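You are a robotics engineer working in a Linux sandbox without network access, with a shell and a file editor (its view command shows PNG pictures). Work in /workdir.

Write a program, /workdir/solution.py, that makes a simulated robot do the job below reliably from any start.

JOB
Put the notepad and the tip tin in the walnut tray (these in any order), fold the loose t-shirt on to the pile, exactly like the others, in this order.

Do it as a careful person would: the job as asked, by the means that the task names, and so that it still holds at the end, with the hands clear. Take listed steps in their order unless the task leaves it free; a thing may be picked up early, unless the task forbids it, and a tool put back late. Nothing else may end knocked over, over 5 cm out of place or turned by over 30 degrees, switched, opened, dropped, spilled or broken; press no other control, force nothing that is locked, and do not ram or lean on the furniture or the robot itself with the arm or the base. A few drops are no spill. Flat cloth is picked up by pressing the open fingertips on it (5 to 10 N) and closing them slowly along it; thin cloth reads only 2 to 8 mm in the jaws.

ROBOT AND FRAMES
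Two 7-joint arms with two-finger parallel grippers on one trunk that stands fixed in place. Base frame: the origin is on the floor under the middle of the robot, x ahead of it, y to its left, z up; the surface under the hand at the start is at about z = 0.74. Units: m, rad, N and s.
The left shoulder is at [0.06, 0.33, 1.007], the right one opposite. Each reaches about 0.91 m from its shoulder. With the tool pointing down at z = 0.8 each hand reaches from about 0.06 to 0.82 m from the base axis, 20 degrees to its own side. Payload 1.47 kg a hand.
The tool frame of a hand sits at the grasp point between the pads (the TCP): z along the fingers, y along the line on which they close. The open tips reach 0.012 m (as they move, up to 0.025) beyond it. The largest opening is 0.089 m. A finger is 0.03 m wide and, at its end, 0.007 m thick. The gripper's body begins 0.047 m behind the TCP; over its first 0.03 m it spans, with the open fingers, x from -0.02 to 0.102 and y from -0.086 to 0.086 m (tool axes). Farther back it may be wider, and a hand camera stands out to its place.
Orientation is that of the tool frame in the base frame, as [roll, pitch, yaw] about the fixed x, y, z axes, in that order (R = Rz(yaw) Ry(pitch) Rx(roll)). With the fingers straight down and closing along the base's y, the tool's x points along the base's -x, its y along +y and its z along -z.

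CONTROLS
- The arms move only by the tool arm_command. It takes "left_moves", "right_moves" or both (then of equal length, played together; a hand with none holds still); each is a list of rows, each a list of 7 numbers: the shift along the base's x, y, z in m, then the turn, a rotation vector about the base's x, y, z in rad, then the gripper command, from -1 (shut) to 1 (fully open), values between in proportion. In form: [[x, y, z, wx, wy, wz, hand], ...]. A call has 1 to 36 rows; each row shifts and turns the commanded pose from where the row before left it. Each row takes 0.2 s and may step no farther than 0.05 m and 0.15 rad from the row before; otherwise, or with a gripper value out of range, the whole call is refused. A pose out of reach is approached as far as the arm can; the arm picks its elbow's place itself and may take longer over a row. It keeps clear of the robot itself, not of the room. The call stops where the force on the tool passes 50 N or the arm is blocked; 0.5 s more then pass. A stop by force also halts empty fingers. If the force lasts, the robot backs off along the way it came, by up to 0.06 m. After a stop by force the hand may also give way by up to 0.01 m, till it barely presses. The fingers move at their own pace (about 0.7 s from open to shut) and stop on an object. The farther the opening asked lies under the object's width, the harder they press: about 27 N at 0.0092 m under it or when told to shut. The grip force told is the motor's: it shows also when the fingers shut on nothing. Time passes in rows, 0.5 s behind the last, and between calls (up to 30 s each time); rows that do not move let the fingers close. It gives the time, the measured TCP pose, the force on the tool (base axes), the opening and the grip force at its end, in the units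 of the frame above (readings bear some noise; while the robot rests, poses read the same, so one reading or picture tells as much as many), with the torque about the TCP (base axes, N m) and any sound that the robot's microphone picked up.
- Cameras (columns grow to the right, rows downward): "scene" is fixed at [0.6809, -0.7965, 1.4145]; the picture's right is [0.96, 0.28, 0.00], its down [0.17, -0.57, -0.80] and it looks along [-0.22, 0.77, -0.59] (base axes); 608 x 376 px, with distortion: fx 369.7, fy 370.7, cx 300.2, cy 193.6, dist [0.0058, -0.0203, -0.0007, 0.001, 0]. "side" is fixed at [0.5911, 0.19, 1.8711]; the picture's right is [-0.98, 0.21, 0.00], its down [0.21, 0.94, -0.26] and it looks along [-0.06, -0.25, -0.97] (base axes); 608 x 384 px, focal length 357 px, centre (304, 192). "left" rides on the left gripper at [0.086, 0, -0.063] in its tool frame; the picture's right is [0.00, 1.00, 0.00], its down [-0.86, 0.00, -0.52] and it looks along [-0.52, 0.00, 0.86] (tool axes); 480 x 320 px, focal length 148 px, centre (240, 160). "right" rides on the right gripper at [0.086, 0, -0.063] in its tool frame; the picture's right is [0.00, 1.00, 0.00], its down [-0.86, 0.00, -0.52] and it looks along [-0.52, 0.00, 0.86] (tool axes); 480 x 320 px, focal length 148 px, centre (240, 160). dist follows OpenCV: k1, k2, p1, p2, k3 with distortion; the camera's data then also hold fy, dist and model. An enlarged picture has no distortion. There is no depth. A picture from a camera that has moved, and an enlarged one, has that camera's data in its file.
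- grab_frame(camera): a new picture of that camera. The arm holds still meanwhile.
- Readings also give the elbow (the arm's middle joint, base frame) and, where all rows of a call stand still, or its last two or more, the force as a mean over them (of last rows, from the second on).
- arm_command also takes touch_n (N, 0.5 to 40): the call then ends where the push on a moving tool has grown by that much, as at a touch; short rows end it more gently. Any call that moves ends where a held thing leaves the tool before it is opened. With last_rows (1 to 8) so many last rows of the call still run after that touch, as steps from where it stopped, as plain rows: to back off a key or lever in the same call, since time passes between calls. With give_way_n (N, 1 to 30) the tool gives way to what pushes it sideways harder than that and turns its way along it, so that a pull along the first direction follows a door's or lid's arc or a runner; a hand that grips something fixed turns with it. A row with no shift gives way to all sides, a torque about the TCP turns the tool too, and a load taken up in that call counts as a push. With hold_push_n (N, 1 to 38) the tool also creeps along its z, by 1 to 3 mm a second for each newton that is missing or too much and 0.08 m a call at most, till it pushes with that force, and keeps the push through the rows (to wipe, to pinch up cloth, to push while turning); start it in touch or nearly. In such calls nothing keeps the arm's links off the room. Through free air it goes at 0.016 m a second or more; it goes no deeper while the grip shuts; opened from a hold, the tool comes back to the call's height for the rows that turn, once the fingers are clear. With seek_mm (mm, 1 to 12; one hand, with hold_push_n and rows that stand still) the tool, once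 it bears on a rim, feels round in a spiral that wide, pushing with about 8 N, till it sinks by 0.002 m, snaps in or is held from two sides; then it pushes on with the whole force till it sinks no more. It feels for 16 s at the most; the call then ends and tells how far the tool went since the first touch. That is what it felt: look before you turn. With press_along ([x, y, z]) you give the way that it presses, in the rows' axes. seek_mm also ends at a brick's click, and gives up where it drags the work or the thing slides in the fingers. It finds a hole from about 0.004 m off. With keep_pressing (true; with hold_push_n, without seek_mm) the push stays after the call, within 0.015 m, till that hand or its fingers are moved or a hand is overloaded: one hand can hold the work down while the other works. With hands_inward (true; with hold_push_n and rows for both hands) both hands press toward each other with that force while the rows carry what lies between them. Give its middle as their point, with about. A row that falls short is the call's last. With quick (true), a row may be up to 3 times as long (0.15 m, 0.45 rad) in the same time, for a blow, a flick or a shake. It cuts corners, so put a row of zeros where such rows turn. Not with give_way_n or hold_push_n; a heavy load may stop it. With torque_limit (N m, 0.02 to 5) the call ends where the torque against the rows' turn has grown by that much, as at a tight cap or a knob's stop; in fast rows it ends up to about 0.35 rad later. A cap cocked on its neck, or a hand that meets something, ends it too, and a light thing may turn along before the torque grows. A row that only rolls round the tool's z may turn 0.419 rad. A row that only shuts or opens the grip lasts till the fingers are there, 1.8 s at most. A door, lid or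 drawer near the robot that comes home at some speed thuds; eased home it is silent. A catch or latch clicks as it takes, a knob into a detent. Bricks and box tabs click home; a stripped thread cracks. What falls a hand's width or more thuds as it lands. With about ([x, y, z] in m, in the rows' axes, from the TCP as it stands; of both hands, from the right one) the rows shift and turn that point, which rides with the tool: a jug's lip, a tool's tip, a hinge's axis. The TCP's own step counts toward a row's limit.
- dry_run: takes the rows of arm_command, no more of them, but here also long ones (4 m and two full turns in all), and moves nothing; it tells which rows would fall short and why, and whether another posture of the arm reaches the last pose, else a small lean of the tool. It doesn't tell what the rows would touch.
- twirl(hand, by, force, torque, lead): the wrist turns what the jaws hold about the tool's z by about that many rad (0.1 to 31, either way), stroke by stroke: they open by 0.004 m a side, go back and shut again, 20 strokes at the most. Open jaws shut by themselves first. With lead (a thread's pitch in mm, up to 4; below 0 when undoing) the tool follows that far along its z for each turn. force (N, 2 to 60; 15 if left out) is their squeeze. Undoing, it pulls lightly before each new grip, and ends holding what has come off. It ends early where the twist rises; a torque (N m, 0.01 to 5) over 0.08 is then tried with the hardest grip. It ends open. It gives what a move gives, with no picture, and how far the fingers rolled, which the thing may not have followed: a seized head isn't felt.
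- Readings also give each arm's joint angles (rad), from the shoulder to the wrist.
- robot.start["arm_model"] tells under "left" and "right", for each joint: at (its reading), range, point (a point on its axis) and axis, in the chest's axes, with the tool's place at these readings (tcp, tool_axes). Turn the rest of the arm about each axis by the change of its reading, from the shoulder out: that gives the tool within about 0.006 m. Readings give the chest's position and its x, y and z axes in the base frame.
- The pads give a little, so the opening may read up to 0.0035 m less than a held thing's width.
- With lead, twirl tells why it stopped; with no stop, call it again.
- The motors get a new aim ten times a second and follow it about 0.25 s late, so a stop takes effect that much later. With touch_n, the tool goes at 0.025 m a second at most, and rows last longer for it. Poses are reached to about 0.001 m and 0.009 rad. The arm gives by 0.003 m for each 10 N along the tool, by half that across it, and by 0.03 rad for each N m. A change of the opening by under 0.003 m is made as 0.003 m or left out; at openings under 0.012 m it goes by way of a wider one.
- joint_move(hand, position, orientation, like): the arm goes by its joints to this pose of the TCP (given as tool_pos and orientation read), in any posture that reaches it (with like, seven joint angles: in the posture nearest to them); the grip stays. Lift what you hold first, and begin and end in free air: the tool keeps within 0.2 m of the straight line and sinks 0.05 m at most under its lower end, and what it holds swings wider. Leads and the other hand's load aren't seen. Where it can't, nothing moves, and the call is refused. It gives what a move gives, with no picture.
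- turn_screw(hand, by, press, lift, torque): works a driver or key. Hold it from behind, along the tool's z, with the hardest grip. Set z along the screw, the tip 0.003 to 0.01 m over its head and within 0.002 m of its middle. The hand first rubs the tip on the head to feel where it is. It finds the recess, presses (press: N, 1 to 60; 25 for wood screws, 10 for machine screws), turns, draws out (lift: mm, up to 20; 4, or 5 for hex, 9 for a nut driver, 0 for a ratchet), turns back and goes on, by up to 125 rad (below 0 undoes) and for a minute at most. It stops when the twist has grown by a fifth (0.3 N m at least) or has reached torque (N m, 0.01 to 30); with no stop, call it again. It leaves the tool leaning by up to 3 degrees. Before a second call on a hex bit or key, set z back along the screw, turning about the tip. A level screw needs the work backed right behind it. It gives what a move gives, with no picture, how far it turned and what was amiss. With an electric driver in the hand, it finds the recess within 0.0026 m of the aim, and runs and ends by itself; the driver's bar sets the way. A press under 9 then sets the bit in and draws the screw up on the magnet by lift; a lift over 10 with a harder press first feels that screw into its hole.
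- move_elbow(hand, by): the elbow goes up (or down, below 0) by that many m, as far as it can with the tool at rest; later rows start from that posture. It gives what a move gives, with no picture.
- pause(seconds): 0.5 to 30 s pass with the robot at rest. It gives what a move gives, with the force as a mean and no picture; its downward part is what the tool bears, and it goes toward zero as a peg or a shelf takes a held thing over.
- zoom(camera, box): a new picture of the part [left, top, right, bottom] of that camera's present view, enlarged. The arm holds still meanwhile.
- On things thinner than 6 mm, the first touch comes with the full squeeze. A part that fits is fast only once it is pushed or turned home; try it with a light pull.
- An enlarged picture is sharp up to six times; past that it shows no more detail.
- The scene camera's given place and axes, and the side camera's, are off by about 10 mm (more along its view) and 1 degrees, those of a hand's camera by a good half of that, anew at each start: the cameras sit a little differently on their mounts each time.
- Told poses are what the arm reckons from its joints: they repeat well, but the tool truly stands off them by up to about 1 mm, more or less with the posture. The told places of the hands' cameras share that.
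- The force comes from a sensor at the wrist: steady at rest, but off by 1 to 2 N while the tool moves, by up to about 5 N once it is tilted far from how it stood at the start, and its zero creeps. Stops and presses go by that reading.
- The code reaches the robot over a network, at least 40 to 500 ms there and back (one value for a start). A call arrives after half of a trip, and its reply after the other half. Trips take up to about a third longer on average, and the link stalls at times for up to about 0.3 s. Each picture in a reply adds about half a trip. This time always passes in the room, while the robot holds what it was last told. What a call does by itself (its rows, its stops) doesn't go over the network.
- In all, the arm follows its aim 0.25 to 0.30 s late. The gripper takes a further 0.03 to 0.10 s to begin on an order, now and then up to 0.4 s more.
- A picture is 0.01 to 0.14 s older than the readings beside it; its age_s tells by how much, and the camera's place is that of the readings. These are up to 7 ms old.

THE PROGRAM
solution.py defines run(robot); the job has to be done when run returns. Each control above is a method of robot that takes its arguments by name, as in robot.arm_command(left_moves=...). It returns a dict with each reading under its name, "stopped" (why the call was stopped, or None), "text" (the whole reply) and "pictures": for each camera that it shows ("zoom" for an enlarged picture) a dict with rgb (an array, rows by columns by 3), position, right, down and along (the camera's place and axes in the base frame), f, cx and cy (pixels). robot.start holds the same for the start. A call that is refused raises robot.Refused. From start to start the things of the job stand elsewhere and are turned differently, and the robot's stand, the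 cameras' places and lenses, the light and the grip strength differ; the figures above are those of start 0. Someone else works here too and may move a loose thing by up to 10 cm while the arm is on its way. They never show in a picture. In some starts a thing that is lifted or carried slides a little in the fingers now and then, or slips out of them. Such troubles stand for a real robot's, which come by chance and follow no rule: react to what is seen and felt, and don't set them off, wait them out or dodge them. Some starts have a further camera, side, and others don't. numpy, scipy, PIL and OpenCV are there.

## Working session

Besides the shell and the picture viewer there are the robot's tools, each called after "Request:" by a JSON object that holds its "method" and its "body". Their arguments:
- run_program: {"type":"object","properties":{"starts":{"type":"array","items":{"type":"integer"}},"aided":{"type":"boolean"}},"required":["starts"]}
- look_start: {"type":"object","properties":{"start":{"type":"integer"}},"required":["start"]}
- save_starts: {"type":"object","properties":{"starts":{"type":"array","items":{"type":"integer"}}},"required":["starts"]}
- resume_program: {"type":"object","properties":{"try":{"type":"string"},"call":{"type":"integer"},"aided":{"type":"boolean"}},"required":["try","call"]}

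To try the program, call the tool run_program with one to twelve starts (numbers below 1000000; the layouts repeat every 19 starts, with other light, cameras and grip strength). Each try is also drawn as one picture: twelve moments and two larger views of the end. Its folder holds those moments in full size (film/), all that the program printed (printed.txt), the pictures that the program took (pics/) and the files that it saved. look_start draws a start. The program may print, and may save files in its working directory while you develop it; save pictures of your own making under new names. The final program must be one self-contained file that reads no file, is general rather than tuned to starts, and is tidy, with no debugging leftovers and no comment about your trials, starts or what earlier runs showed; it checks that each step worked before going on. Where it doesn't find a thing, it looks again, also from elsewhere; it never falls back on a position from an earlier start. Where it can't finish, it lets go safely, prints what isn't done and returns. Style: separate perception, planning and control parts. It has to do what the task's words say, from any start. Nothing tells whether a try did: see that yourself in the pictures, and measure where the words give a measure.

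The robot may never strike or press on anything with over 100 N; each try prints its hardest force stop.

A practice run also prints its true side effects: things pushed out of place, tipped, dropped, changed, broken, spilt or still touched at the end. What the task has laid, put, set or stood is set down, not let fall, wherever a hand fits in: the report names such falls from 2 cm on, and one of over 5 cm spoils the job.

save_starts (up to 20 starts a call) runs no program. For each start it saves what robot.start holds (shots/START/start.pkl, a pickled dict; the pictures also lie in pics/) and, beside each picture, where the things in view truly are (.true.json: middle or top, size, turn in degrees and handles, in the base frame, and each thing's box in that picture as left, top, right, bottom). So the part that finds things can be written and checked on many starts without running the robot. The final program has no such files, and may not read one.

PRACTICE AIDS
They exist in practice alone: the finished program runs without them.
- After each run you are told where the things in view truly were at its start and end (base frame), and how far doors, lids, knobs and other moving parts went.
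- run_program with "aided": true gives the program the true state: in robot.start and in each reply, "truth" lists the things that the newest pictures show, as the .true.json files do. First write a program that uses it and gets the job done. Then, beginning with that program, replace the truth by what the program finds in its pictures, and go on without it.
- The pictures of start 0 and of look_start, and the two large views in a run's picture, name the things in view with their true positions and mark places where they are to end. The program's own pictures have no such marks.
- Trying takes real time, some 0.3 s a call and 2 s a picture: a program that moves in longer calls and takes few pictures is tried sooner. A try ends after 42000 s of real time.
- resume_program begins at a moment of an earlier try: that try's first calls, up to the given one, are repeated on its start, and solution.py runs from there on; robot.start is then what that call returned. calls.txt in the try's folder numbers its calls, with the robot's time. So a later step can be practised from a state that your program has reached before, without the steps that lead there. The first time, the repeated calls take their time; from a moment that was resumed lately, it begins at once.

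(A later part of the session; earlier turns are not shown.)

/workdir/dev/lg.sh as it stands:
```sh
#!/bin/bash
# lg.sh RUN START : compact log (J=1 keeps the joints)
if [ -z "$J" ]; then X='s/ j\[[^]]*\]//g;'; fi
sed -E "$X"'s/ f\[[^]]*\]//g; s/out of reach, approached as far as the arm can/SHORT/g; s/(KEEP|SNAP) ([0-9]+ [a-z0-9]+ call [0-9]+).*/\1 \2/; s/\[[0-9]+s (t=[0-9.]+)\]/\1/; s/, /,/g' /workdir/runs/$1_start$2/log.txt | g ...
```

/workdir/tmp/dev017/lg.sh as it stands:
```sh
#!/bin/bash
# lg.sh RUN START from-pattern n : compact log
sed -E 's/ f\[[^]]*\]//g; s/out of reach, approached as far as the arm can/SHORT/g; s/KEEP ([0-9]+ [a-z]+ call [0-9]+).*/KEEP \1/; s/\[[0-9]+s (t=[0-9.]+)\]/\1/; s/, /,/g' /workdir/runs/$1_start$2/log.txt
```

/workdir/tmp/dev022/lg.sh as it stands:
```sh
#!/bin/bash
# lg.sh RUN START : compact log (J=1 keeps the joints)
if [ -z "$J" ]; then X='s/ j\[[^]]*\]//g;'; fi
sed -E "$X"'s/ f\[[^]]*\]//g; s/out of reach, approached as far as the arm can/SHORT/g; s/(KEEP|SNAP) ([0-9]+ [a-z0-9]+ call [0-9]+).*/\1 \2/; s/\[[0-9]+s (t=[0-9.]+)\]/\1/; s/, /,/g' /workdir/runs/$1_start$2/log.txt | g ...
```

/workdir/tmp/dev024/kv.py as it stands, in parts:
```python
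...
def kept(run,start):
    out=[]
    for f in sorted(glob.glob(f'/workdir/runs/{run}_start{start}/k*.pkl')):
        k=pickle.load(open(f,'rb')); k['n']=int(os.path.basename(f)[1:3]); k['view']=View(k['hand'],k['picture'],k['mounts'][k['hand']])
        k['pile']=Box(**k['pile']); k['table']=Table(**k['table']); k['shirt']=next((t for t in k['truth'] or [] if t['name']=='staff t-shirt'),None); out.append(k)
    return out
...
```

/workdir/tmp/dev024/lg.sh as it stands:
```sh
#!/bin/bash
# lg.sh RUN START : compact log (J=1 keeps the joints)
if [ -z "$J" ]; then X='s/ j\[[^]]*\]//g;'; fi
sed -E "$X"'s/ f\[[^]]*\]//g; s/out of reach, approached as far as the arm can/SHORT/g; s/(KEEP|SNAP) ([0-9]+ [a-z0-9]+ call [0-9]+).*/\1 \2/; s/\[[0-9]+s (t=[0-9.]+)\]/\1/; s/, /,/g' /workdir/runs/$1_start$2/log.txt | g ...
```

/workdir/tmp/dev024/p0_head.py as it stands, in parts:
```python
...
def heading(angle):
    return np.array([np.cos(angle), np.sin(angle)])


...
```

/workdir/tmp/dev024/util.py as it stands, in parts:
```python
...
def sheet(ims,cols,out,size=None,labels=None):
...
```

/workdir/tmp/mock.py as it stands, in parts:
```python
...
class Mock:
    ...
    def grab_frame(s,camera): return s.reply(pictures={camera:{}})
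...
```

```bash
cd /workdir; cat dev/p6_job.py; cat dev/kv.py dev/ed.py tmp/mock.py tmp/air4.py
```

```text
# ----------------------------------------------------------------------------
# The job: getting to know the table, and the small things
# ----------------------------------------------------------------------------

class Bench:
    """What is known of the table, the pile and the tray, and the looks that tell it."""

    def __init__(self, arms):
        self.arms, self.pile_top, self.tray = arms, TABLE_Z + 0.04, None
        self.pile_covered = False  # whether the shirt may have come to lie on it
        for hand in (RIGHT, LEFT):
            arms.park(hand)
        self.pile = self.search(lambda view: find_pile(view, self.pile_top), 'the pile', (0.5, -0.2))
        self.calibrate()
        self.find_pile()
        self.table = find_table(arms.look(LEFT, None), self.pile)

    def search(self, find, what, place, hand=RIGHT, height=0.52):
        """Look for something from over a place, and then from elsewhere."""
        for shift, higher in (((0, 0), 0), ((-0.1, 0.12), 0.06), ((0.08, -0.12), -0.06), ((0, 0.25), 0.08)):
            self.arms.go(hand, looking(hand, np.add(place, shift), height + higher), pace=FREE)
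            found = find(self.arms.look(hand))
            if found is not None:
                return found
        raise Mishap(f'{what} is not to be seen')

    def find_pile(self):
        self.pile = self.search(lambda view: find_pile(view, self.pile_top), 'the pile', self.pile.centre)

    def pile_view(self):
        self.arms.go(RIGHT, looking(RIGHT, self.pile.centre, 0.5), pace=FREE)
        return self.arms.look(RIGHT)

    def follow_pile(self):
        """Take the pile's new place if it is seen to have moved."""
        pile = find_pile(self.pile_view(), self.pile_top)
        trace('pile now', pile, 'was', self.pile)  # DEV
        if pile is not None and np.linalg.norm(np.subtract(pile.corners(), self.pile.corners()), axis=1).max() > 0.01:
            self.pile = pile

    def pile_is_clear(self):
        view = self.pile_view()
        return all(found is None or found[1] == TABLE_Z for found in (self.item_in(view, item) for item in ITEMS))

    def find_tray(self):
        self.tray = self.search(lambda view: find_tray(view, self.pile), 'the tray', self.pile.point(0.2))
        return self.tray

    def free(self):
        """Where a hand may pinch on the table: clear of its edges, the pile and the tray."""
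        return ((GRID[..., 0] > self.table.near + 0.025) & (GRID[..., 1] < self.table.left - 0.13)
                & (self.pile.beyond(GRID) > 0.035) & (self.tray.beyond(GRID) > 0.06))

    def item_in(self, view, item):
        """The item's rectangle and the height of what it stands on, or None."""
        on_pile = find_item(view, item, self.pile.beyond(GRID) < 0.05, self.pile_top)
        if on_pile is not None and self.pile.beyond(on_pile.centre) < 0:
            return on_pile, self.pile_top
        beside = find_item(view, item, self.pile.beyond(GRID) < 0.3, TABLE_Z + TRAY_FLOOR / 2)
        return None if beside is None else (beside, TABLE_Z)

    def find_item(self, item):
        return self.search(lambda view: self.item_in(view, item), 'the ' + item.name, self.pile.point(0.12))

    def calibrate(self):
        """Correct both hand cameras' mounts from several looks at the tin and the tray."""
        arms = self.arms
        for _ in range(2):
            box, floor = self.find_item(TIN)
            marks = {'tin': at(box.centre, floor + TIN.height / 2), 'tray': at(self.find_tray().centre, TABLE_Z)}
            views = []
            for hand in (RIGHT, LEFT):
                for pose in calibration_poses(hand, marks['tin']):
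                    arms.go(hand, pose, pace=FREE)
                    views.append(arms.look(hand))
                arms.park(hand)
                views.append(arms.look(hand, None))
            sightings = [(view, name, pixel) for view in views
                         for name, pixel in (('tin', sight_tin(view, marks['tin'])), ('tray', sight_tray(view, self.pile)))
                         if pixel is not None]
            if len(sightings) >= 10:
                mounts, _, misses = calibrate(sightings, marks)
                trace('calibration', len(sightings), np.percentile(misses, [50, 85, 100]), mounts)  # DEV
                if np.percentile(misses, 85) < 2:
                    arms.mounts = mounts
                    return


class Stowing:
    """Takes the small things from the pile to the tray with the right hand."""

    def __init__(self, arms, bench):
        self.arms, self.bench = arms, bench

    def is_in(self, tray, box, item):
        rim = [box.centre + item.width / 2 * heading(a) for a in np.arange(8) * np.pi / 4]
        return tray.beyond(rim if item is TIN else box.corners()).max() < 0.004

    def stow(self, item):
        """Tells whether the item is seen in the tray in the end."""
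        for tries_left in range(5, -1, -1):
            try:
                tray = self.bench.find_tray()
                box, floor = self.bench.find_item(item)
                trace(item.name, box, floor, tray)  # DEV
                if self.is_in(tray, box, item):
                    return True
                if tries_left:
                    self.put(item, tray, *self.pick(item, tray, box, floor))
            except Mishap as mishap:
                print(f'{item.name}: {mishap}')
                self.let_go()
        return False

    def place_in(self, tray, item):
        """The stance for setting the item down, as near to its place in the tray as the arm gets."""
        for nearer in np.linspace(0, (TRAY_SIZE[0] - item.length) / 2 - 0.012, 3):
            stance = stance_at(RIGHT, tray.point(-nearer, item.place), tray.yaw, most_turn=0.2, most_lean=0.85)
            if stance:
                return stance
        return Stance(tray.point(-nearer, item.place), tray.yaw, 0.95)

    def pick(self, item, tray, box, floor):
        """Grip the item, leaning as the tray will ask; gives that lean and the TCP's height over the item's foot."""
        arms, opening = self.arms, item.width + 0.028
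        goal = self.place_in(tray, item)
        for _ in range(4):
            stance = Stance(box.centre, goal.yaw if item is TIN else half_turn(box.yaw), goal.lean)
            over = stance.pose(floor + item.height + 0.008, opening)
            arms.go(RIGHT, over.shifted(-0.1 * over.axes[:, 2], opening), pace=FREE)
            seen, floor = self.bench.item_in(arms.look(RIGHT), item) or self.bench.find_item(item)
            moved, box = norm(seen.centre - box.centre), seen
            if moved < 0.015:
                break
        stance = Stance(box.centre, goal.yaw if item is TIN else half_turn(box.yaw), goal.lean)
        arms.go(RIGHT, stance.pose(floor + item.height + 0.008, opening))
        touched = arms.feel_down(RIGHT, item.height + 0.022)
        found = arms.position(RIGHT)[2] - tip_drop(stance.lean, opening)
        trace('floor', found, touched, box)  # DEV
        if found > floor + 0.01:
            raise Mishap('a finger came down on something')
        grip = stance.pose(found + 0.004, item.width)
        arms.go(RIGHT, Pose(grip.position), *[Pose(opening=item.width - 0.007)] * 3)
        self.expect(item)
        return stance.lean, grip.position[2] - found

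    def expect(self, item):
        if abs(self.arms.width(RIGHT) - item.width) > 0.005:
            raise Mishap('it is not in the fingers')

    def put(self, item, tray, lean, stand):
        """Carry the item low over the pile and set it down on the tray's floor."""
        arms = self.arms
        carry = self.bench.pile_top + 0.01 + stand
        start = Pose(at(arms.position(RIGHT), carry), arms.axes(RIGHT))
        arms.go(RIGHT, start)
        for _ in range(3):
            self.expect(item)
            seen = find_tray(arms.look(LEFT, None), self.bench.pile)
            if seen is not None and norm(seen.centre - tray.centre) > 0.012:
                tray = seen
            goal = self.place_in(tray, item)
            arms.go(RIGHT, Pose(at(goal.xy, carry), tool_axes(goal.yaw, lean)))
            self.expect(item)
            arms.feel_down(RIGHT, carry - stand - TABLE_Z + 0.008)
            foot = arms.position(RIGHT)[2] - stand
            trace('foot', foot)  # DEV
            if foot < TABLE_Z + TRAY_FLOOR + 0.011:
                arms.go(RIGHT, *[Pose(opening=item.width + 0.012)] * 3, arms.raised(RIGHT, 0.09))
                return
            arms.go(RIGHT, Pose(at(goal.xy, carry)), start)
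        raise Mishap("it does not get down to the tray's floor")

    def let_go(self):
        """Set down what the hand may still hold, and get clear."""
        arms = self.arms
        try:
            if arms.width(RIGHT) > arms.opening[RIGHT] + 0.002:
                arms.feel_down(RIGHT, 0.06)
            arms.go(RIGHT, *[Pose(opening=arms.width(RIGHT) + 0.012)] * 3, arms.raised(RIGHT, 0.1))
        except Mishap as mishap:
            print(f'letting go: {mishap}')


"""kv.py RUN TAGS [starts] : sheet of kept views"""
import pickle, sys, glob, os
exec(''.join(open(f).read() for f in sorted(glob.glob('/workdir/dev/p[0-4]_*.py'))))
sys.path.insert(0,'/workdir/dev'); from util import sheet
def kept(run,start):
    out=[]
    for f in sorted(glob.glob(f'/workdir/runs/{run}_start{start}/k*.pkl')):
        k=pickle.load(open(f,'rb')); k['n']=int(os.path.basename(f)[1:3]); k['view']=View(k['hand'],k['picture'],k['mounts'][k['hand']])
        k['pile']=Box(**k['pile']); k['table']=Table(**k['table']); k['shirt']=next((t for t in k['truth'] or [] if t['name']=='staff t-shirt'),None); out.append(k)
    return out
def starts(run): return sorted(int(d.split('start')[1]) for d in glob.glob(f'/workdir/runs/{run}_start*'))
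def draw(k,z=0.744,gain=True):
    im=k['view'].top(k['picture']['rgb'],z)
    if gain: im=im*min(2,200/max(np.percentile(im[...,0][im[...,0]>0],80),1))
    im=np.clip(im,0,255).astype(np.uint8)[:,:,::-1].copy()
    if k['shirt']:
        for i,p in enumerate(k['shirt']['own_corners']):
            r,c=cell_of(p[:2]); cv2.putText(im,str(i),(int(c)-4,int(r)+4),0,0.45,(255,255,0),1)
    return im
def crop(k,im):
    r,c=map(int,cell_of([k['table'].near,k['pile'].centre[1]])); im=np.pad(im,((100,100),(100,100),(0,0))); r+=100;c+=100
    return im[r-350:r+30,c-510:c-10]
if __name__=='__main__':
    run=sys.argv[1]; ims=[];labs=[]
    for spec in sys.argv[3:] or map(str,starts(run)):
        s,_,ns=spec.partition(':'); K=kept(run,s)
        for k in K:
            if (str(k['n']) in ns.split(',')) if ns else (k['tag'] in sys.argv[2].split(',') and k["n"]>1):
                ims.append(crop(k,draw(k))); labs.append(f"{s}:{k['n']} {k['tag']} c{k['call']}")
    cols=int(os.environ.get('C',6)); w=1800//cols if cols>3 else 500
    sheet(ims,cols,'/workdir/tmp/a.png',size=(w,int(w*0.76)),labels=labs)
def sub(f,a,b):
    import glob
    f=glob.glob(f'/workdir/dev/p{f}_*.py')[0]
    s=open(f).read(); assert s.count(a)==1,(f,s.count(a),a); open(f,'w').write(s.replace(a,b))
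def between(f,a,b,new):
    import glob
    f=glob.glob(f'/workdir/dev/p{f}_*.py')[0]
    s=open(f).read(); assert s.count(a)==1,(f,s.count(a),a); i=s.index(a); j=s.index(b,i) if b else len(s); open(f,'w').write(s[:i]+new+s[j:])
import sys, os
os.chdir('/workdir/tmp/mk')
exec(open('/workdir/solution.py').read())
R='/workdir/runs/'
class Mock:
    class Refused(Exception): pass
    def __init__(s, d):
        s.p={h:np.array([0.36,SHOULDER[h][1],1.3]) for h in HANDS}; s.R={h:tool_axes(0,0.5) for h in HANDS}; s.w={h:0.089 for h in HANDS}; s.t=0; s.d=d
        s.start=s.reply(); s.state=0
    def reply(s,**k):
        r=dict(stopped=None,text='',t=round(s.t,1))
        for h in HANDS: r.update({h+'_joint angles':[0]*7,h+'_tool_pos':s.p[h].tolist(),h+'_orientation':Rotation.from_matrix(s.R[h]).as_euler('xyz').tolist(),h+'_width':max(s.w[h],0.007),h+'_ft_force':[0,0,0]})
        r.update(k); return r
    def joint_move(s,hand,position,orientation,like): s.p[hand]=np.array(position); s.R[hand]=Rotation.from_euler('xyz',orientation).as_matrix(); return s.reply()
    def arm_command(s,left_moves=None,right_moves=None,quick=False,touch_n=None,hold_push_n=None,**k):
        rows={h:m for h,m in ((LEFT,left_moves),(RIGHT,right_moves)) if m}; n=len(next(iter(rows.values()))); assert all(len(m)==n for m in rows.values()) and n<=36
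        was=dict(s.w); worst={h:1 for h in rows}; stop=None
        for i in range(n):
            for h,m in rows.items():
                r=np.array(m[i]); assert norm(r[:3])<=0.05*(3 if quick else 1) and norm(r[3:6])<=0.15*(3 if quick else 1)
                s.p[h]=s.p[h]+r[:3]; s.R[h]=Rotation.from_rotvec(r[3:6]).as_matrix()@s.R[h]; s.w[h]=(r[6]+1)/2*0.089
                worst[h]=min(worst[h],slack(h,s.p[h],s.R[h]))
            s.t+=0.2
            if touch_n and len(rows)==2 and (i>=n*0.45): stop='as was asked'; break
        s.t+=0.9
        for h in rows:
            if worst[h]<0.002: print('  short',COUNT[0]+1,h,round(worst[h],3),s.p[h].round(2))
        if any(was[h]==0 and s.w[h]>0 for h in rows) or (s.state==0 and s.p[LEFT][2]>1.5): s.state+=1
        return s.reply(stopped=stop)
    def dry_run(s,**k): return dict(text='',stopped=None)
    def grab_frame(s,camera): return s.reply(pictures={camera:{}})
    def pause(s,seconds): return s.reply()
    def zoom(s,camera,box):
        if camera in('scene','side'): return s.reply(pictures={'zoom':{}})
        k=pickle.load(open(R+SEQ.pop(0).replace(':','/')+'.pkl','rb')); s.arms.mounts=k['mounts']
        return s.reply(pictures={'zoom':k['picture']})

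def seq(t): return ['022_start'+q for q in t.split()]
k=pickle.load(open(R+'022_start35/k01_before.pkl','rb'))
SEQ=seq('35:k02_see 35:k02_see 35:k03_line 35:k04_diag 35:k05_see 35:k06_see 35:k07_see 35:k01_before 35:k18_after 35:k11_see 35:k12_see 35:k12_see 35:k13_line 35:k14_diag 35:k15_see 35:k16_see 35:k17_see 35:k01_before 35:k18_after'); LAYS=1; STRIP_WIDTH=0.265; ROUNDS=4
START.update(pickle.load(open('/workdir/shots/16/start.pkl','rb')))
m=Mock(0); a=m.arms=Arms(m); a.mounts=k['mounts']; b=Bench.__new__(Bench); b.arms=a; b.pile_top=0.78; b.pile=Box(**k['pile']); b.table=Table(**k['table']); b.tray=Box(b.pile.point(0.3),TRAY_SIZE,0); b.pile_covered=False
print(fold_shirt(a,b), m.t, SEQ)
SEQ=seq('35:k01_before'); print(b.pile_is_clear())
s=Spreading(a,b)
for q in ('35:k05_see','35:k07_see','35:k04_diag'):
    SEQ=seq(q+' '+q); print(s.take_up(1),SEQ); s.let_go()
F=Folding(a,b); SEQ=seq('35:k07_see 35:k07_see'); sh=find_collar(F.see()); st=Strip.of(sh)
cs=cross_stances; cross_stances=lambda s,x=(0,0): x[1]<-0.01 and cs(s,x); print(F.within_reach(sh,st).axis, st.axis)

def run(robot):
    arms=Arms(robot); out=open('air.txt','w')
    for h in (RIGHT,LEFT): arms.park(h)
    def J(name,r=''): print(f'  {name:6}',*[f"{arms.position(h).round(2)} {np.round(arms.readings[h+'_joint angles'],1)}" for h in HANDS],r,file=out,flush=True)
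    def step(name,paths,pace=STEADY,show=True):
        for k in range(max(map(len,paths.values()))):
            p={h:[v[min(k,len(v)-1)]] for h,v in paths.items()}
            for q in p.values(): q[0].position[2]=max(q[0].position[2],0.9)
            try:
                t=arms.readings['t']; arms.follow(p,pace); off=arms.off({h:q[0] for h,q in p.items()})
                if show: J(name,'dt %.1f'%(arms.readings['t']-t)+(' OFF %.3f'%off if off>0.004 else ''))
            except Mishap as e: J(name,e); return
    class S:
        length=0.685
        def sides(s,x): return (0.13,),(0.13,)
    sel=[(0,.23),(5,.18),(17,.18),(14,.28),(8,.38)] if 0.42<robot.start['left_tool_pos'][0]<0.43 else [(10,.23),(7,.28),(3,.38),(13,.18),(2,.33)]
    for lay,near in sel:
        b=Bench.__new__(Bench); b.arms=arms; b.pile_top=0.78; b.pile=Box(np.array(PILES[lay]),PILE_SIZE,0); b.table=Table(near,PILES[lay][1]+1.1)
        f=Folding(arms,b); print(lay,file=out)
        arms.retire({LEFT: looking(LEFT, (f.near + 0.3, f.beside + 0.38), 0.6), RIGHT: WAITING})
        arms.go(RIGHT, looking(RIGHT, b.pile.centre, 0.5), pace=FREE)
        s=S(); s.axis=Box(np.array([f.near+0.2,min(f.beside+0.70,0.68)]),(0.68,0.286),1.62)
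        st=cross_stances(s); print(st,file=out)
        if not st: continue
        step('hover',{h:[q.pose(0.875,0.055)] for h,q in st.items()},FREE)
        print('  down ok',arms.in_reach({h:[q.pose(0.74,0.055)] for h,q in st.items()}),file=out)
        hold=CrossHold(st,0.15); pile,top=b.pile,b.pile_top
        middle, angle = (hold.stances[LEFT].xy + hold.stances[RIGHT].xy) / 2, hold.angle
        over = np.maximum(middle, (CROSS_CARRY_X, -np.inf))
        step('lift',hold.paths([(at(over - (0, 0.05), 1.025), angle + 0.1, CROSS_TILT / 2),(at(over - (0, 0.13), top + 0.39), angle + 0.5, CROSS_TILT)]))
        for o in np.arange(0.235, 0.14, -0.012):
            paths=hold.paths(pile_lay(pile, top, over, o))
            if arms.in_reach(paths): break
        print('  out %.3f'%o,[paths[LEFT][k].axes[:,2].round(2) for k in range(5)],file=out)
        step('over',{h:p[:2] for h,p in paths.items()})
        step('lay',{h:p[2:] for h,p in paths.items()})
```

```bash
cd /workdir; nproc; cat tmp/cp2.py; python3 tmp/cp2.py 019 022 024 2>&1 | tail -40; dev/lg.sh 024 55 | sed -n 1,75p | cut -c1-220
```

```text
2
import re,sys,glob
exec(open('/workdir/dev/kv.py').read().split("if __name__")[0])
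for run in sys.argv[1:]:
  for s in starts(run):
    L=open(f'/workdir/runs/{run}_start{s}/log.txt').read().split('\n'); K={k['n']:k for k in kept(run,s) if k['tag']=='after'}
    for i,l in enumerate(L):
        if l.startswith('    cross {'):
            j=next((j for j in range(i,len(L)) if L[j].startswith('    gap') or 'MISHAP' in L[j]),len(L)-1)
            rows=[x for x in L[i:j] if re.match(r'\d+ \[',x) and 't=None' not in x]
            W=[[float(w) for w in re.findall(r'\] w([\d.]+)',x)] for x in rows]; T=[float(re.search(r't=([\d.]+)',x)[1]) for x in rows]
            Z=[[eval(p)[2] for p in re.findall(r'\| (\[[^\]]*\])',x)] for x in rows]
            seq=[[f"{W[n][h]*1e3:.1f}>{W[n+1][h]*1e3:.1f}({T[n]-T[n-1]:.0f}s z{Z[n-1][h]*1e3-740:.0f}>{Z[n][h]*1e3-740:.0f})" for n in range(1,len(W)-1) if W[n-1][h]>0.03 and W[n][h]<0.03] for h in (0,1)]
            n=next((int(x.split()[1]) for x in L[j:j+30] if re.match(r'    KEEP \d+ after ',x)),None)
            r=''
            if n in K and 'MISHAP' not in L[j]:
                f=Folded(K[n]['view'],K[n]['pile'],0.792); r=f"turn {f.turned:5.2f} logo {f.logo.round(3)} pl {f.pleat*1e3:3.0f} w {f.high[1]-f.low[1]:.3f}"
            print(run,s,n,'lean',re.findall(r'lean=([-\d.]+)',l),'L',' '.join(seq[0]),'| R',' '.join(seq[1]),'|',r or L[j][:50])
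019 0 None lean ['0.0', '0.25'] L 4.1>3.5(4s z32>29) 8.4>7.2(4s z31>30) | R 4.1>3.5(4s z33>32) 7.2>7.2(4s z32>32) |     gap 0.1557 out [ 0.121 -0.001  0.39 ] [ 0.279 
019 1 None lean ['0.0', '0.25'] L 6.8>6.5(8s z31>30) | R 6.1>4.6(8s z33>32) 8.0>7.2(4s z35>32) |     gap 0.1474 out [ 0.204 -0.016  0.39 ] [ 0.558 
019 2 None lean ['0.0', '0.25'] L 8.0>7.7(8s z29>29) | R 5.9>5.3(8s z33>31) 8.0>7.7(4s z34>32) |     gap 0.1572 out [ 0.181 -0.007  0.39 ] [ 0.586 
019 3 None lean ['0.0', '0.25'] L 8.1>7.5(8s z29>29) | R 4.4>4.0(8s z34>31) 5.6>5.6(3s z35>31) |     gap 0.1447 out [0.192 0.021 0.39 ] [ 0.951 -0.
019 5 None lean ['0.0', '0.25'] L 6.2>5.1(4s z32>30) 8.2>7.0(4s z32>30) | R 5.1>4.7(4s z33>32) 8.2>7.0(4s z33>32) |     gap 0.1387 out [0.205 0.001 0.39 ] [ 0.617 -0.
019 7 None lean ['0.0', '0.25'] L 3.5>3.5(9s z32>26) 3.8>3.8(5s z32>26) 3.8>3.8(5s z31>27) 9.0>4.5(8s z32>27) | R 6.4>6.1(9s z32>33) |     MISHAP the cloth could not be pinched
019 8 None lean ['0.0', '0.4499'] L 3.6>3.6(4s z31>26) 4.0>4.0(4s z31>26) 4.0>4.0(4s z31>27) 4.4>4.4(4s z32>26) | R 7.2>6.4(4s z34>34) |     MISHAP the cloth could not be pinched
019 10 23 lean ['0.0', '0.25'] L 3.5>3.5(8s z31>29) 7.3>6.7(4s z31>30) | R 7.5>7.3(8s z34>32) | turn -0.04 logo [-0.03   0.005] pl  20 w 0.330
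019 13 None lean ['0.0', '0.25'] L 6.4>6.0(8s z31>28) | R 4.4>4.4(8s z34>32) 7.6>7.1(4s z34>31) |     gap 0.1575 out [0.205 0.014 0.39 ] [ 0.703 -0.
019 18 None lean ['0.0', '0.25'] L 4.1>3.7(4s z31>30) 6.7>5.9(3s z31>31) | R 6.7>6.3(4s z32>30) |     gap 0.1572 out [ 0.205 -0.01   0.39 ] [ 0.789 
022 21 8 lean ['0.0', '0.25'] L 8.5>7.5(4s z30>30) | R 4.8>4.4(4s z33>31) 7.5>7.2(3s z34>32) | turn -0.15 logo [-0.044 -0.015] pl  36 w 0.311
022 21 18 lean ['0.0', '0.25'] L 8.1>6.0(3s z28>29) | R 6.8>6.8(3s z29>32) | turn -0.08 logo [-0.022 -0.001] pl  32 w 0.315
022 22 8 lean ['0.0', '0.25'] L 4.8>4.4(4s z28>29) 8.0>7.6(3s z31>29) | R 7.2>6.8(4s z33>32) | turn -0.04 logo [-0.036  0.011] pl  35 w 0.303
022 24 18 lean ['0.0', '0.25'] L 5.3>5.3(8s z30>29) 7.6>7.6(3s z31>30) | R 7.6>7.1(8s z34>32) | turn  0.15 logo [-0.043  0.018] pl  18 w 0.320
022 26 8 lean ['0.0', '0.3'] L 6.7>6.4(8s z29>31) | R 7.5>6.7(8s z29>31) | turn -0.02 logo [-0.022 -0.007] pl  14 w 0.312
022 26 19 lean ['0.0', '0.3999'] L 8.7>7.5(8s z30>31) | R 8.4>7.5(8s z34>32) | turn -0.03 logo [-0.025  0.004] pl  61 w 0.314
022 27 15 lean ['0.0', '0.4999'] L 8.4>7.2(8s z30>30) | R 6.0>4.8(8s z33>32) 7.6>7.2(8s z37>32) | turn -0.10 logo [-0.03  -0.003] pl  13 w 0.308
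022 29 8 lean ['0.0', '0.25'] L 7.2>6.8(8s z30>29) | R 6.4>4.4(8s z32>30) 7.6>7.2(8s z33>30) | turn -0.12 logo [-0.035 -0.002] pl  14 w 0.327
022 29 18 lean ['0.0', '0.25'] L 7.2>6.8(8s z30>30) | R 6.4>6.4(8s z31>28) | turn  0.05 logo [-0.029  0.001] pl  13 w 0.322
022 32 8 lean ['0.0', '0.25'] L 6.8>6.5(8s z28>31) | R 6.8>6.1(8s z30>32) | turn -0.02 logo [-0.018 -0.003] pl  12 w 0.304
022 33 9 lean ['0.0', '0.3999'] L 7.6>7.6(8s z28>29) | R 7.6>7.1(8s z31>33) | turn -0.02 logo [-0.012  0.004] pl  10 w 0.312
022 35 8 lean ['0.0', '0.25'] L 6.8>5.9(8s z30>29) | R 4.9>4.3(8s z33>31) 7.2>6.8(3s z33>31) | turn -0.13 logo [-0.027 -0.011] pl  11 w 0.312
022 35 18 lean ['0.0', '0.25'] L 8.5>7.6(8s z30>30) | R 7.2>6.8(8s z32>31) | turn  0.01 logo [-0.02   0.007] pl  13 w 0.315
024 41 None lean ['-0.3', '0.25'] L 4.3>4.0(9s z34>30) 4.0>4.0(5s z34>30) 4.3>4.0(5s z33>30) 4.9>4.9(9s z34>30) | R 3.6>3.6(9s z33>30) 4.9>4.3(5s z33>30) 4.3>4.3(5s z34>30) 8.8>7.9(9s z33>32) |     MISHAP the cloth could not be pinched
024 47 None lean ['-0.3', '0.25'] L 7.1>7.1(4s z33>32) | R 8.5>7.1(4s z32>32) |     MISHAP a hand does not get along its way
024 49 9 lean ['-0.3', '0.25'] L 7.2>5.3(4s z32>32) 8.4>7.7(3s z33>32) | R 6.7>6.7(4s z34>30) | turn  0.09 logo [-0.026  0.02 ] pl  28 w 0.290
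024 50 9 lean ['-0.3', '0.25'] L 8.5>8.0(4s z32>32) | R 8.0>6.7(4s z33>32) | turn -0.04 logo [-0.013 -0.006] pl  11 w 0.323
024 53 9 lean ['-0.3', '0.25'] L 8.8>7.5(8s z34>32) | R 4.7>4.5(8s z36>31) 7.5>7.3(3s z33>32) | turn -0.15 logo [-0.026 -0.022] pl  15 w 0.297
024 56 13 lean ['-0.3', '0.25'] L 5.3>4.9(3s z33>32) 8.0>7.6(4s z33>32) | R 8.0>6.8(3s z30>32) | turn  0.00 logo [-0.038  0.012] pl  50 w 0.280
1 t=3.5  | [0.41,0.491,1.073] w0.0889 | [0.36,-0.33,1.3] w0.0889
2 t=7.5  | [0.36,0.33,1.3] w0.0889 | [0.36,-0.33,1.3] w0.0889
3 t=8.9  | [0.36,0.33,1.3] w0.0889 | [0.432,-0.199,1.176] w0.0889
5 t=11.6  | [0.36,0.33,1.3] w0.0889 | [0.473,0.039,1.18] w0.0889
7 t=13.9  | [0.36,0.33,1.3] w0.0889 | [0.541,0.029,1.176] w0.0889
9 t=16.2  | [0.36,0.33,1.3] w0.0889 | [0.247,-0.175,1.211] w0.0889
11 t=18.1  | [0.36,0.33,1.3] w0.0889 | [0.356,-0.084,1.13] w0.0889
13 t=20.3  | [0.36,0.33,1.3] w0.0889 | [0.356,-0.085,1.129] w0.0889
15 t=22.3  | [0.36,0.33,1.3] w0.0889 | [0.332,-0.105,0.966] w0.0889
17 t=26.1  | [0.36,0.33,1.3] w0.0889 | [0.361,-0.33,1.3] w0.0889
19 t=27.8  | [0.245,0.182,1.21] w0.0889 | [0.36,-0.33,1.299] w0.0889
21 t=29.8  | [0.355,0.093,1.13] w0.0889 | [0.36,-0.33,1.3] w0.0889
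23 t=32.1  | [0.354,0.093,1.13] w0.0889 | [0.36,-0.33,1.3] w0.0889
25 t=33.9  | [0.33,0.113,0.965] w0.0889 | [0.36,-0.33,1.3] w0.0889
27 t=37.6  | [0.36,0.329,1.3] w0.0889 | [0.36,-0.33,1.3] w0.0889
    calibration 18 [0.295 0.539 0.682] {'left': ([-0.003,-0.006, 0.017,-0.008, 0.004, 0.005]),'right': ([ 0.002,-0.004, 0.003, 0.004, 0.005,-0.003])}
29 t=40.0  | [0.36,0.329,1.3] w0.0889 | [0.351,0.039,1.178] w0.0889
    Box(centre=([0.424,0.036]),size=(0.372,0.286),yaw=0.0431) Table(near=0.1779,left=1.176)
    VARIANT 17 0.25 0.15 0.1
32 t=42.1  | [0.36,0.33,1.299] w0.0889 | [0.546,0.028,1.175] w0.0889
34 t=44.5  | [0.36,0.329,1.299] w0.0889 | [0.478,0.039,1.177] w0.0889
    tip tin Box(centre=([0.469,0.003]),size=(0.05,0.046),yaw=1.5707) 0.78 Box(centre=([0.71 ,0.009]),size=(0.128,0.198),yaw=0.0)
36 t=46.4  | [0.36,0.33,1.299] w0.0889 | [0.468,0.005,0.941] w0.0779
38 t=49.1  | [0.36,0.329,1.299] w0.0889 | [0.466,0.002,0.841] w0.0779
39 t=53.5 touch | [0.36,0.329,1.299] w0.0889 | [0.466,0.002,0.794] w0.0779
    floor 0.7783 True Box(centre=([0.467,0.002]),size=(0.0474,0.0420),yaw=2.0344)
40 t=56.1  | [0.36,0.329,1.299] w0.0889 | [0.466,0.002,0.805] w0.0490
41 t=57.2  | [0.36,0.329,1.299] w0.0889 | [0.466,0.001,0.817] w0.0490
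43 t=59.8  | [0.36,0.33,1.299] w0.0889 | [0.711,-0.041,0.817] w0.0490
44 t=64.4 touch | [0.36,0.329,1.299] w0.0889 | [0.711,-0.04,0.77] w0.0490
    foot 0.7432
45 t=67.2  | [0.36,0.329,1.299] w0.0889 | [0.71,-0.041,0.859] w0.0623
46 t=69.9  | [0.36,0.329,1.299] w0.0889 | [0.546,0.028,1.175] w0.0889
48 t=72.2  | [0.36,0.329,1.299] w0.0889 | [0.476,0.042,1.18] w0.0889
    tip tin Box(centre=([ 0.717,-0.041]),size=(0.054,0.05),yaw=1.5707) 0.74 Box(centre=([0.71 ,0.009]),size=(0.128,0.198),yaw=0.0)
50 t=74.5  | [0.36,0.329,1.299] w0.0889 | [0.543,0.03,1.178] w0.0889
52 t=77.1  | [0.36,0.33,1.299] w0.0889 | [0.48,0.039,1.175] w0.0889
    notepad Box(centre=([0.357,0.079]),size=(0.0837,0.0549),yaw=0.2782) 0.78 Box(centre=([0.71 ,0.009]),size=(0.128,0.198),yaw=0.0)
54 t=79.8  | [0.36,0.329,1.299] w0.0889 | [0.336,0.074,0.92] w0.0828
56 t=82.0  | [0.36,0.33,1.299] w0.0889 | [0.359,0.08,0.82] w0.0828
57 t=84.8 touch | [0.36,0.329,1.299] w0.0889 | [0.359,0.08,0.796] w0.0828
    floor 0.7790 True Box(centre=([0.359,0.08 ]),size=(0.0878,0.0543),yaw=0.2709)
58 t=86.9  | [0.36,0.329,1.299] w0.0889 | [0.359,0.079,0.808] w0.0551
59 t=87.9  | [0.36,0.329,1.299] w0.0889 | [0.359,0.079,0.819] w0.0551
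61 t=92.4  right hand SHORT: row 7 (row 7: joint 4 at its end (1 is at the shoulder); short by 0.009 m and 0.0 rad) | [0.36,0.33,1.299] w0.0889 | [0.231,-0.212,0.819] w0.0551
62 t=94.2  right hand SHORT: row 5 (row 5: joint 2,4 at its end (1 is at the shoulder); short by 0.004 m and 0.0 rad) | [0.36,0.329,1.299] w0.0889 | [0.233,-0.212,0.808] w0.0551
    foot 0.7797
63 t=95.3  right hand SHORT: row 1 (row 1: joint 2,4 at its end (1 is at the shoulder); short by 0.047 m and 0.0 rad) | [0.36,0.329,1.299] w0.0889 | [0.232,-0.214,0.809] w0.0551
65 t=99.7  right hand SHORT: row 12 (row 12: joint 1 at its end (1 is at the shoulder); short by 0.046 m and 0.017 rad) | [0.36,0.329,1.299] w0.0889 | [0.67,0.027,0.818] w0.0551
66 t=103.1 touch | [0.36,0.329,1.299] w0.0889 | [0.67,0.027,0.79] w0.0551
    foot 0.7612
67 t=104.1  right hand SHORT: row 1 (row 1: joint 1 at its end (1 is at the shoulder); short by 0.026 m and 0.0 rad) | [0.36,0.329,1.299] w0.0889 | [0.671,0.028,0.791] w0.0551
69 t=105.6  right hand SHORT: row 1 (row 1: joint 1 at its end (1 is at the shoulder); short by 0.026 m and 0.0 rad) | [0.36,0.329,1.299] w0.0889 | [0.672,0.028,0.792] w0.0551
70 t=106.9 touch | [0.36,0.329,1.299] w0.0889 | [0.672,0.028,0.79] w0.0551
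    foot 0.7609
71 t=107.9  right hand SHORT: row 1 (row 1: joint 1 at its end (1 is at the shoulder); short by 0.026 m and 0.0 rad) | [0.36,0.329,1.299] w0.0889 | [0.673,0.027,0.79] w0.0551
72 t=109.2 touch | [0.36,0.329,1.299] w0.0889 | [0.674,0.028,0.79] w0.0551
73 t=111.2  right hand SHORT: row 4 (row 4: joint 1 at its end (1 is at the shoulder); short by 0.004 m and 0.0 rad) | [0.36,0.329,1.299] w0.0889 | [0.674,0.026,0.819] w0.0673
74 t=114.0  right hand SHORT: row 4 (row 4: joint 1 at its end (1 is at the shoulder); short by 0.012 m and 0.0 rad) | [0.36,0.329,1.299] w0.0889 | [0.549,0.029,1.164] w0.0889
76 t=116.3  | [0.36,0.329,1.299] w0.0889 | [0.478,0.04,1.178] w0.0889
    notepad Box(centre=([0.676,0.027]),size=(0.076,0.054),yaw=0.0) 0.74 Box(centre=([0.71 ,0.009]),size=(0.128,0.198),yaw=0.0)
78 t=119.2  | [0.36,0.329,1.299] w0.0889 | [0.654,0.03,0.882] w0.0828
80 t=121.9  | [0.36,0.329,1.299] w0.0889 | [0.67,0.026,0.78] w0.0828
81 t=124.5 touch | [0.36,0.329,1.299] w0.0889 | [0.669,0.027,0.761] w0.0832
    floor 0.7442 True Box(centre=([0.669,0.027]),size=(0.086,0.058),yaw=0.0)
82 t=126.6  | [0.36,0.329,1.299] w0.0889 | [0.669,0.026,0.773] w0.0547
83 t=127.6  | [0.36,0.329,1.299] w0.0889 | [0.669,0.026,0.818] w0.0547
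85 t=129.1  right hand SHORT: row 1 (row 1: joint 1 at its end (1 is at the shoulder); short by 0.044 m and 0.0 rad) | [0.36,0.329,1.299] w0.0889 | [0.671,0.028,0.819] w0.0547
86 t=133.6 touch | [0.36,0.329,1.299] w0.0889 | [0.672,0.028,0.772] w0.0547
    foot 0.7437
87 t=135.6  right hand SHORT: row 5 (row 5: joint 1 at its end (1 is at the shoulder); short by 0.021 m and 0.0 rad) | [0.36,0.329,1.299] w0.0889 | [0.671,0.026,0.841] w0.0673
88 t=138.3  right hand SHORT: row 3 (row 3: joint 1 at its end (1 is at the shoulder); short by 0.01 m and 0.0 rad) | [0.36,0.329,1.299] w0.0889 | [0.55,0.028,1.165] w0.0889
90 t=140.6  | [0.36,0.329,1.299] w0.0889 | [0.478,0.04,1.178] w0.0889
    notepad Box(centre=([0.7  ,0.048]),size=(0.08,0.056),yaw=0.0) 0.74 Box(centre=([0.71 ,0.009]),size=(0.128,0.198),yaw=0.0)
92 t=143.1  | [0.36,0.329,1.299] w0.0889 | [0.356,0.037,1.178] w0.0889
```

```bash
cd /workdir; cat > solution.py <<'E'
import time
def run(robot):
    print('begin', time.time())
    for k in range(6): robot.grab_frame(camera='scene')
    print('end', time.time())
E
for s in 49 50 53 56; do echo $s; grep -n -B3 "^    cross" runs/024_start$s/log.txt | cut -c1-260; done; sed -n 150,160p runs/024_start53/calls.txt
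```

```text
49
137-138 [3636s t=243.9]  | [0.483, 0.26, 1.258] w0.0888 f[0.1, -0.1, 0.0] j[-0.4, -0.2, 0.5, 1.5, 0.1, 1.6, 0.1] | [0.398, -0.277, 1.157] w0.0888 f[0.1, -0.5, 0.4] j[0.5, -0.6, -0.2, 2.1, -0.2, 1.4, 0.3]
138-    pile now Box(centre=([ 0.464, -0.277]), size=(0.372, 0.286), yaw=0.1052) was Box(centre=([ 0.465, -0.277]), size=(0.372, 0.286), yaw=0.1053)
139-    shift 0.0
140:    cross {'left': Stance(xy=([0.549, 0.281]), yaw=0.0641, lean=-0.3), 'right': Stance(xy=([0.399, 0.271]), yaw=0.0641, lean=0.25)}
50
137-138 [3507s t=229.4]  | [0.482, 0.286, 1.257] w0.0887 f[0.1, -0.6, -0.5] j[-0.4, -0.3, 0.4, 1.5, 0.1, 1.6, 0.0] | [0.353, -0.241, 1.158] w0.0885 f[0.3, 0.1, 0.1] j[0.5, -0.7, -0.1, 2.2, -0.1, 1.5, 0.4]
138-    pile now Box(centre=([ 0.42 , -0.241]), size=(0.372, 0.286), yaw=0.0504) was Box(centre=([ 0.42 , -0.241]), size=(0.372, 0.286), yaw=0.0516)
139-    shift 0.0
140:    cross {'left': Stance(xy=([0.575, 0.297]), yaw=0.0861, lean=-0.3), 'right': Stance(xy=([0.406, 0.283]), yaw=0.0861, lean=0.25)}
53
148-151 [3894s t=243.2]  | [0.482, 0.323, 1.258] w0.0887 f[-0.3, 0.1, -0.4] j[-0.5, -0.3, 0.4, 1.5, 0.1, 1.6, -0.1] | [0.353, -0.202, 1.156] w0.0887 f[-0.4, 0.5, 0.9] j[0.5, -0.7, -0.0, 2.1, -0.1, 1.5, 0.5]
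149-    pile now Box(centre=([ 0.42, -0.2 ]), size=(0.372, 0.286), yaw=-0.0224) was Box(centre=([ 0.42, -0.2 ]), size=(0.372, 0.286), yaw=-0.0277)
150-    shift 0.0
151:    cross {'left': Stance(xy=([0.559, 0.328]), yaw=0.0559, lean=-0.3), 'right': Stance(xy=([0.409, 0.32 ]), yaw=0.0559, lean=0.25)}
56
186-181 [6153s t=375.5]  | [0.51, 0.289, 1.257] w0.0889 f[0.9, -1.2, 0.4] j[-0.5, -0.2, 0.5, 1.4, 0.1, 1.6, 0.0] | [0.444, -0.237, 1.158] w0.0889 f[0.0, 0.0, 0.0] j[0.5, -0.5, -0.2, 2.0, -0.2, 1.4, 0.4]
187-    pile now Box(centre=([ 0.512, -0.237]), size=(0.372, 0.286), yaw=-0.0444) was Box(centre=([ 0.512, -0.237]), size=(0.372, 0.286), yaw=-0.0431)
188-    shift 0.0
189:    cross {'left': Stance(xy=([0.57, 0.3 ]), yaw=0.0678, lean=-0.3), 'right': Stance(xy=([0.42, 0.29]), yaw=0.0678, lean=0.25)}
150 241.3 s zoom
151 243.2 s arm_command
152 243.2 s zoom
153 243.3 s dry_run
154 245.6 s arm_command
155 248.9 s arm_command
156 256.9 s arm_command
157 257.8 s arm_command
158 260.4 s arm_command
159 262.2 s arm_command
160 265.5 s arm_command
```

Request:
{"method": "run_program", "body": {"starts": [0], "aided": true}}

```text
start 0: the program ran to its end; ended at 1 s after 6 calls; force stops 0; side effects: none; picture: runs/025_start0/film.png
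truly, at the start (base frame, m): notepad middle [0.392, -0.128, 0.787], turned -78.0 degrees; walnut tray top [0.76, -0.24, 0.744], turned -90.0 degrees; tip tin middle [0.499, -0.213, 0.797], turned -92.0 degrees; staff t-shirt middle [0.502, 0.355, 0.784], its own corners (two of the hem, then the upper outer ends) [[0.535, 0.293, 0.741], [0.464, 0.491, 0.748], [0.542, 0.425, 0.741], [0.545, 0.385, 0.741]], the middle of its top edge [0.548, 0.444, 0.741], 14% lying open; folded red t-shirt middle [0.45, -0.175, 0.769], turned -91.0 degrees; folded red t-shirt middle [0.456, -0.185, 0.749], turned -94.0 degrees
truly, at the end (base frame, m): notepad middle [0.392, -0.128, 0.787], turned -78.0 degrees; walnut tray top [0.76, -0.24, 0.744], turned -90.0 degrees; tip tin middle [0.499, -0.213, 0.797], turned -92.0 degrees; staff t-shirt middle [0.502, 0.355, 0.784], its own corners (two of the hem, then the upper outer ends) [[0.535, 0.293, 0.741], [0.464, 0.491, 0.748], [0.542, 0.425, 0.741], [0.545, 0.385, 0.741]], the middle of its top edge [0.548, 0.444, 0.741], 14% lying open; folded red t-shirt middle [0.45, -0.175, 0.769], turned -91.0 degrees; folded red t-shirt middle [0.456, -0.185, 0.749], turned -94.0 degrees
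begin 1798838456.4315476
end 1798838459.457553
```

Request:
{"method": "run_program", "body": {"starts": [1], "aided": true}}

```text
start 1: the program ran to its end; ended at 2 s after 6 calls; force stops 0; side effects: none; picture: runs/026_start1/film.png
truly, at the start (base frame, m): notepad middle [0.454, -0.257, 0.787], turned -81.0 degrees; walnut tray top [0.81, -0.39, 0.744], turned -90.0 degrees; tip tin middle [0.556, -0.347, 0.797], turned -95.0 degrees; staff t-shirt middle [0.551, 0.187, 0.784], its own corners (two of the hem, then the upper outer ends) [[0.576, 0.122, 0.741], [0.532, 0.328, 0.748], [0.601, 0.251, 0.741], [0.598, 0.212, 0.741]], the middle of its top edge [0.609, 0.269, 0.741], 14% lying open; folded red t-shirt middle [0.509, -0.306, 0.769], turned -94.0 degrees; folded red t-shirt middle [0.514, -0.32, 0.749], turned -97.0 degrees
truly, at the end (base frame, m): notepad middle [0.454, -0.257, 0.787], turned -81.0 degrees; walnut tray top [0.81, -0.39, 0.744], turned -90.0 degrees; tip tin middle [0.556, -0.347, 0.797], turned -95.0 degrees; staff t-shirt middle [0.551, 0.187, 0.784], its own corners (two of the hem, then the upper outer ends) [[0.576, 0.122, 0.741], [0.532, 0.328, 0.748], [0.601, 0.251, 0.741], [0.598, 0.212, 0.741]], the middle of its top edge [0.609, 0.269, 0.741], 14% lying open; folded red t-shirt middle [0.509, -0.306, 0.769], turned -94.0 degrees; folded red t-shirt middle [0.514, -0.32, 0.749], turned -97.0 degrees
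begin 1798838485.085618
end 1798838488.652868
```

```bash
cd /workdir; cat tmp/af2.py; cat > tmp/fe.py <<'E'
import re,sys,glob
exec(open('/workdir/dev/kv.py').read().split("if __name__")[0])
ims=[];labs=[]
for spec in sys.argv[1:]:
    run,s,n=spec.split(':'); k=next(k for k in kept(run,s) if k['n']==int(n)); pile=k['pile']
    a,l=np.meshgrid(np.arange(0.23,-0.23,-0.001),np.arange(0.19,-0.19,-0.001),indexing='ij')
    P=pile.centre+a[...,None]*heading(pile.yaw)+l[...,None]*heading(pile.yaw+np.pi/2)
    v=k['view']; q=(np.concatenate([P,np.full(a.shape+(1,),0.792)],-1)-v.position)@v.matrix.T
    im=cv2.remap(np.asarray(k['picture']['rgb']),(q[...,0]/q[...,2]).astype('f'),(q[...,1]/q[...,2]).astype('f'),cv2.INTER_CUBIC).astype(float)
    im=np.clip(im*200/np.percentile(im[150:300,100:280,0],70),0,255).astype(np.uint8)[:,:,::-1].copy()
    cv2.rectangle(im,(190-143,230-186),(190+143,230+186),(255,255,0),1)
    ims.append(im); labs.append(spec)
sheet(ims,int(os.environ.get('C',4)),'/workdir/tmp/a.png',size=(380,460),labels=labs)
E
python3 tmp/fe.py 022:24:18 022:27:15 022:29:8 022:35:8 024:53:9 024:50:9 022:32:8 022:33:9
```

```text
import sys
exec(open('/workdir/dev/kv.py').read().split("if __name__")[0])
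run=sys.argv[1]; tag=sys.argv[2]; ims=[]; labs=[]
def fine(view,pile,z,cell=0.001,half=0.22):
    a=np.arange(half,-half,-cell); P=pile.centre+a[:,None,None]*heading(pile.yaw)+a[None,:,None]*heading(pile.yaw+np.pi/2)
    q=(np.dstack([P,np.full(P.shape[:2],z)])-view.position)@view.matrix.T; uv=(q[...,:2]/q[...,2:]).astype(np.float32)
    return cv2.remap(np.asarray(view.picture['rgb'],np.float32),uv[...,0],uv[...,1],cv2.INTER_LINEAR)
if __name__=='__main__':
  for s in sys.argv[3:] or starts(run):
    for k in kept(run,s):
        if k['tag']==tag:
            im=fine(k['view'],k['pile'],0.775 if tag=='before' else 0.795)
            im=np.clip(im*170/np.median(im[150:300,150:300,0]),0,255).astype(np.uint8)[:,:,::-1].copy()
            cv2.rectangle(im,(220-143,220-186),(220+143,220+186),(255,255,0),1)
            ims.append(im); labs.append(f"{s}:{k['n']}")
  print(np.shape(k['picture']['rgb']),k['picture']['f'])
  sheet(ims,int(os.environ.get('C',5)),'/workdir/tmp/a.png',labels=labs,size=(380,380))
```

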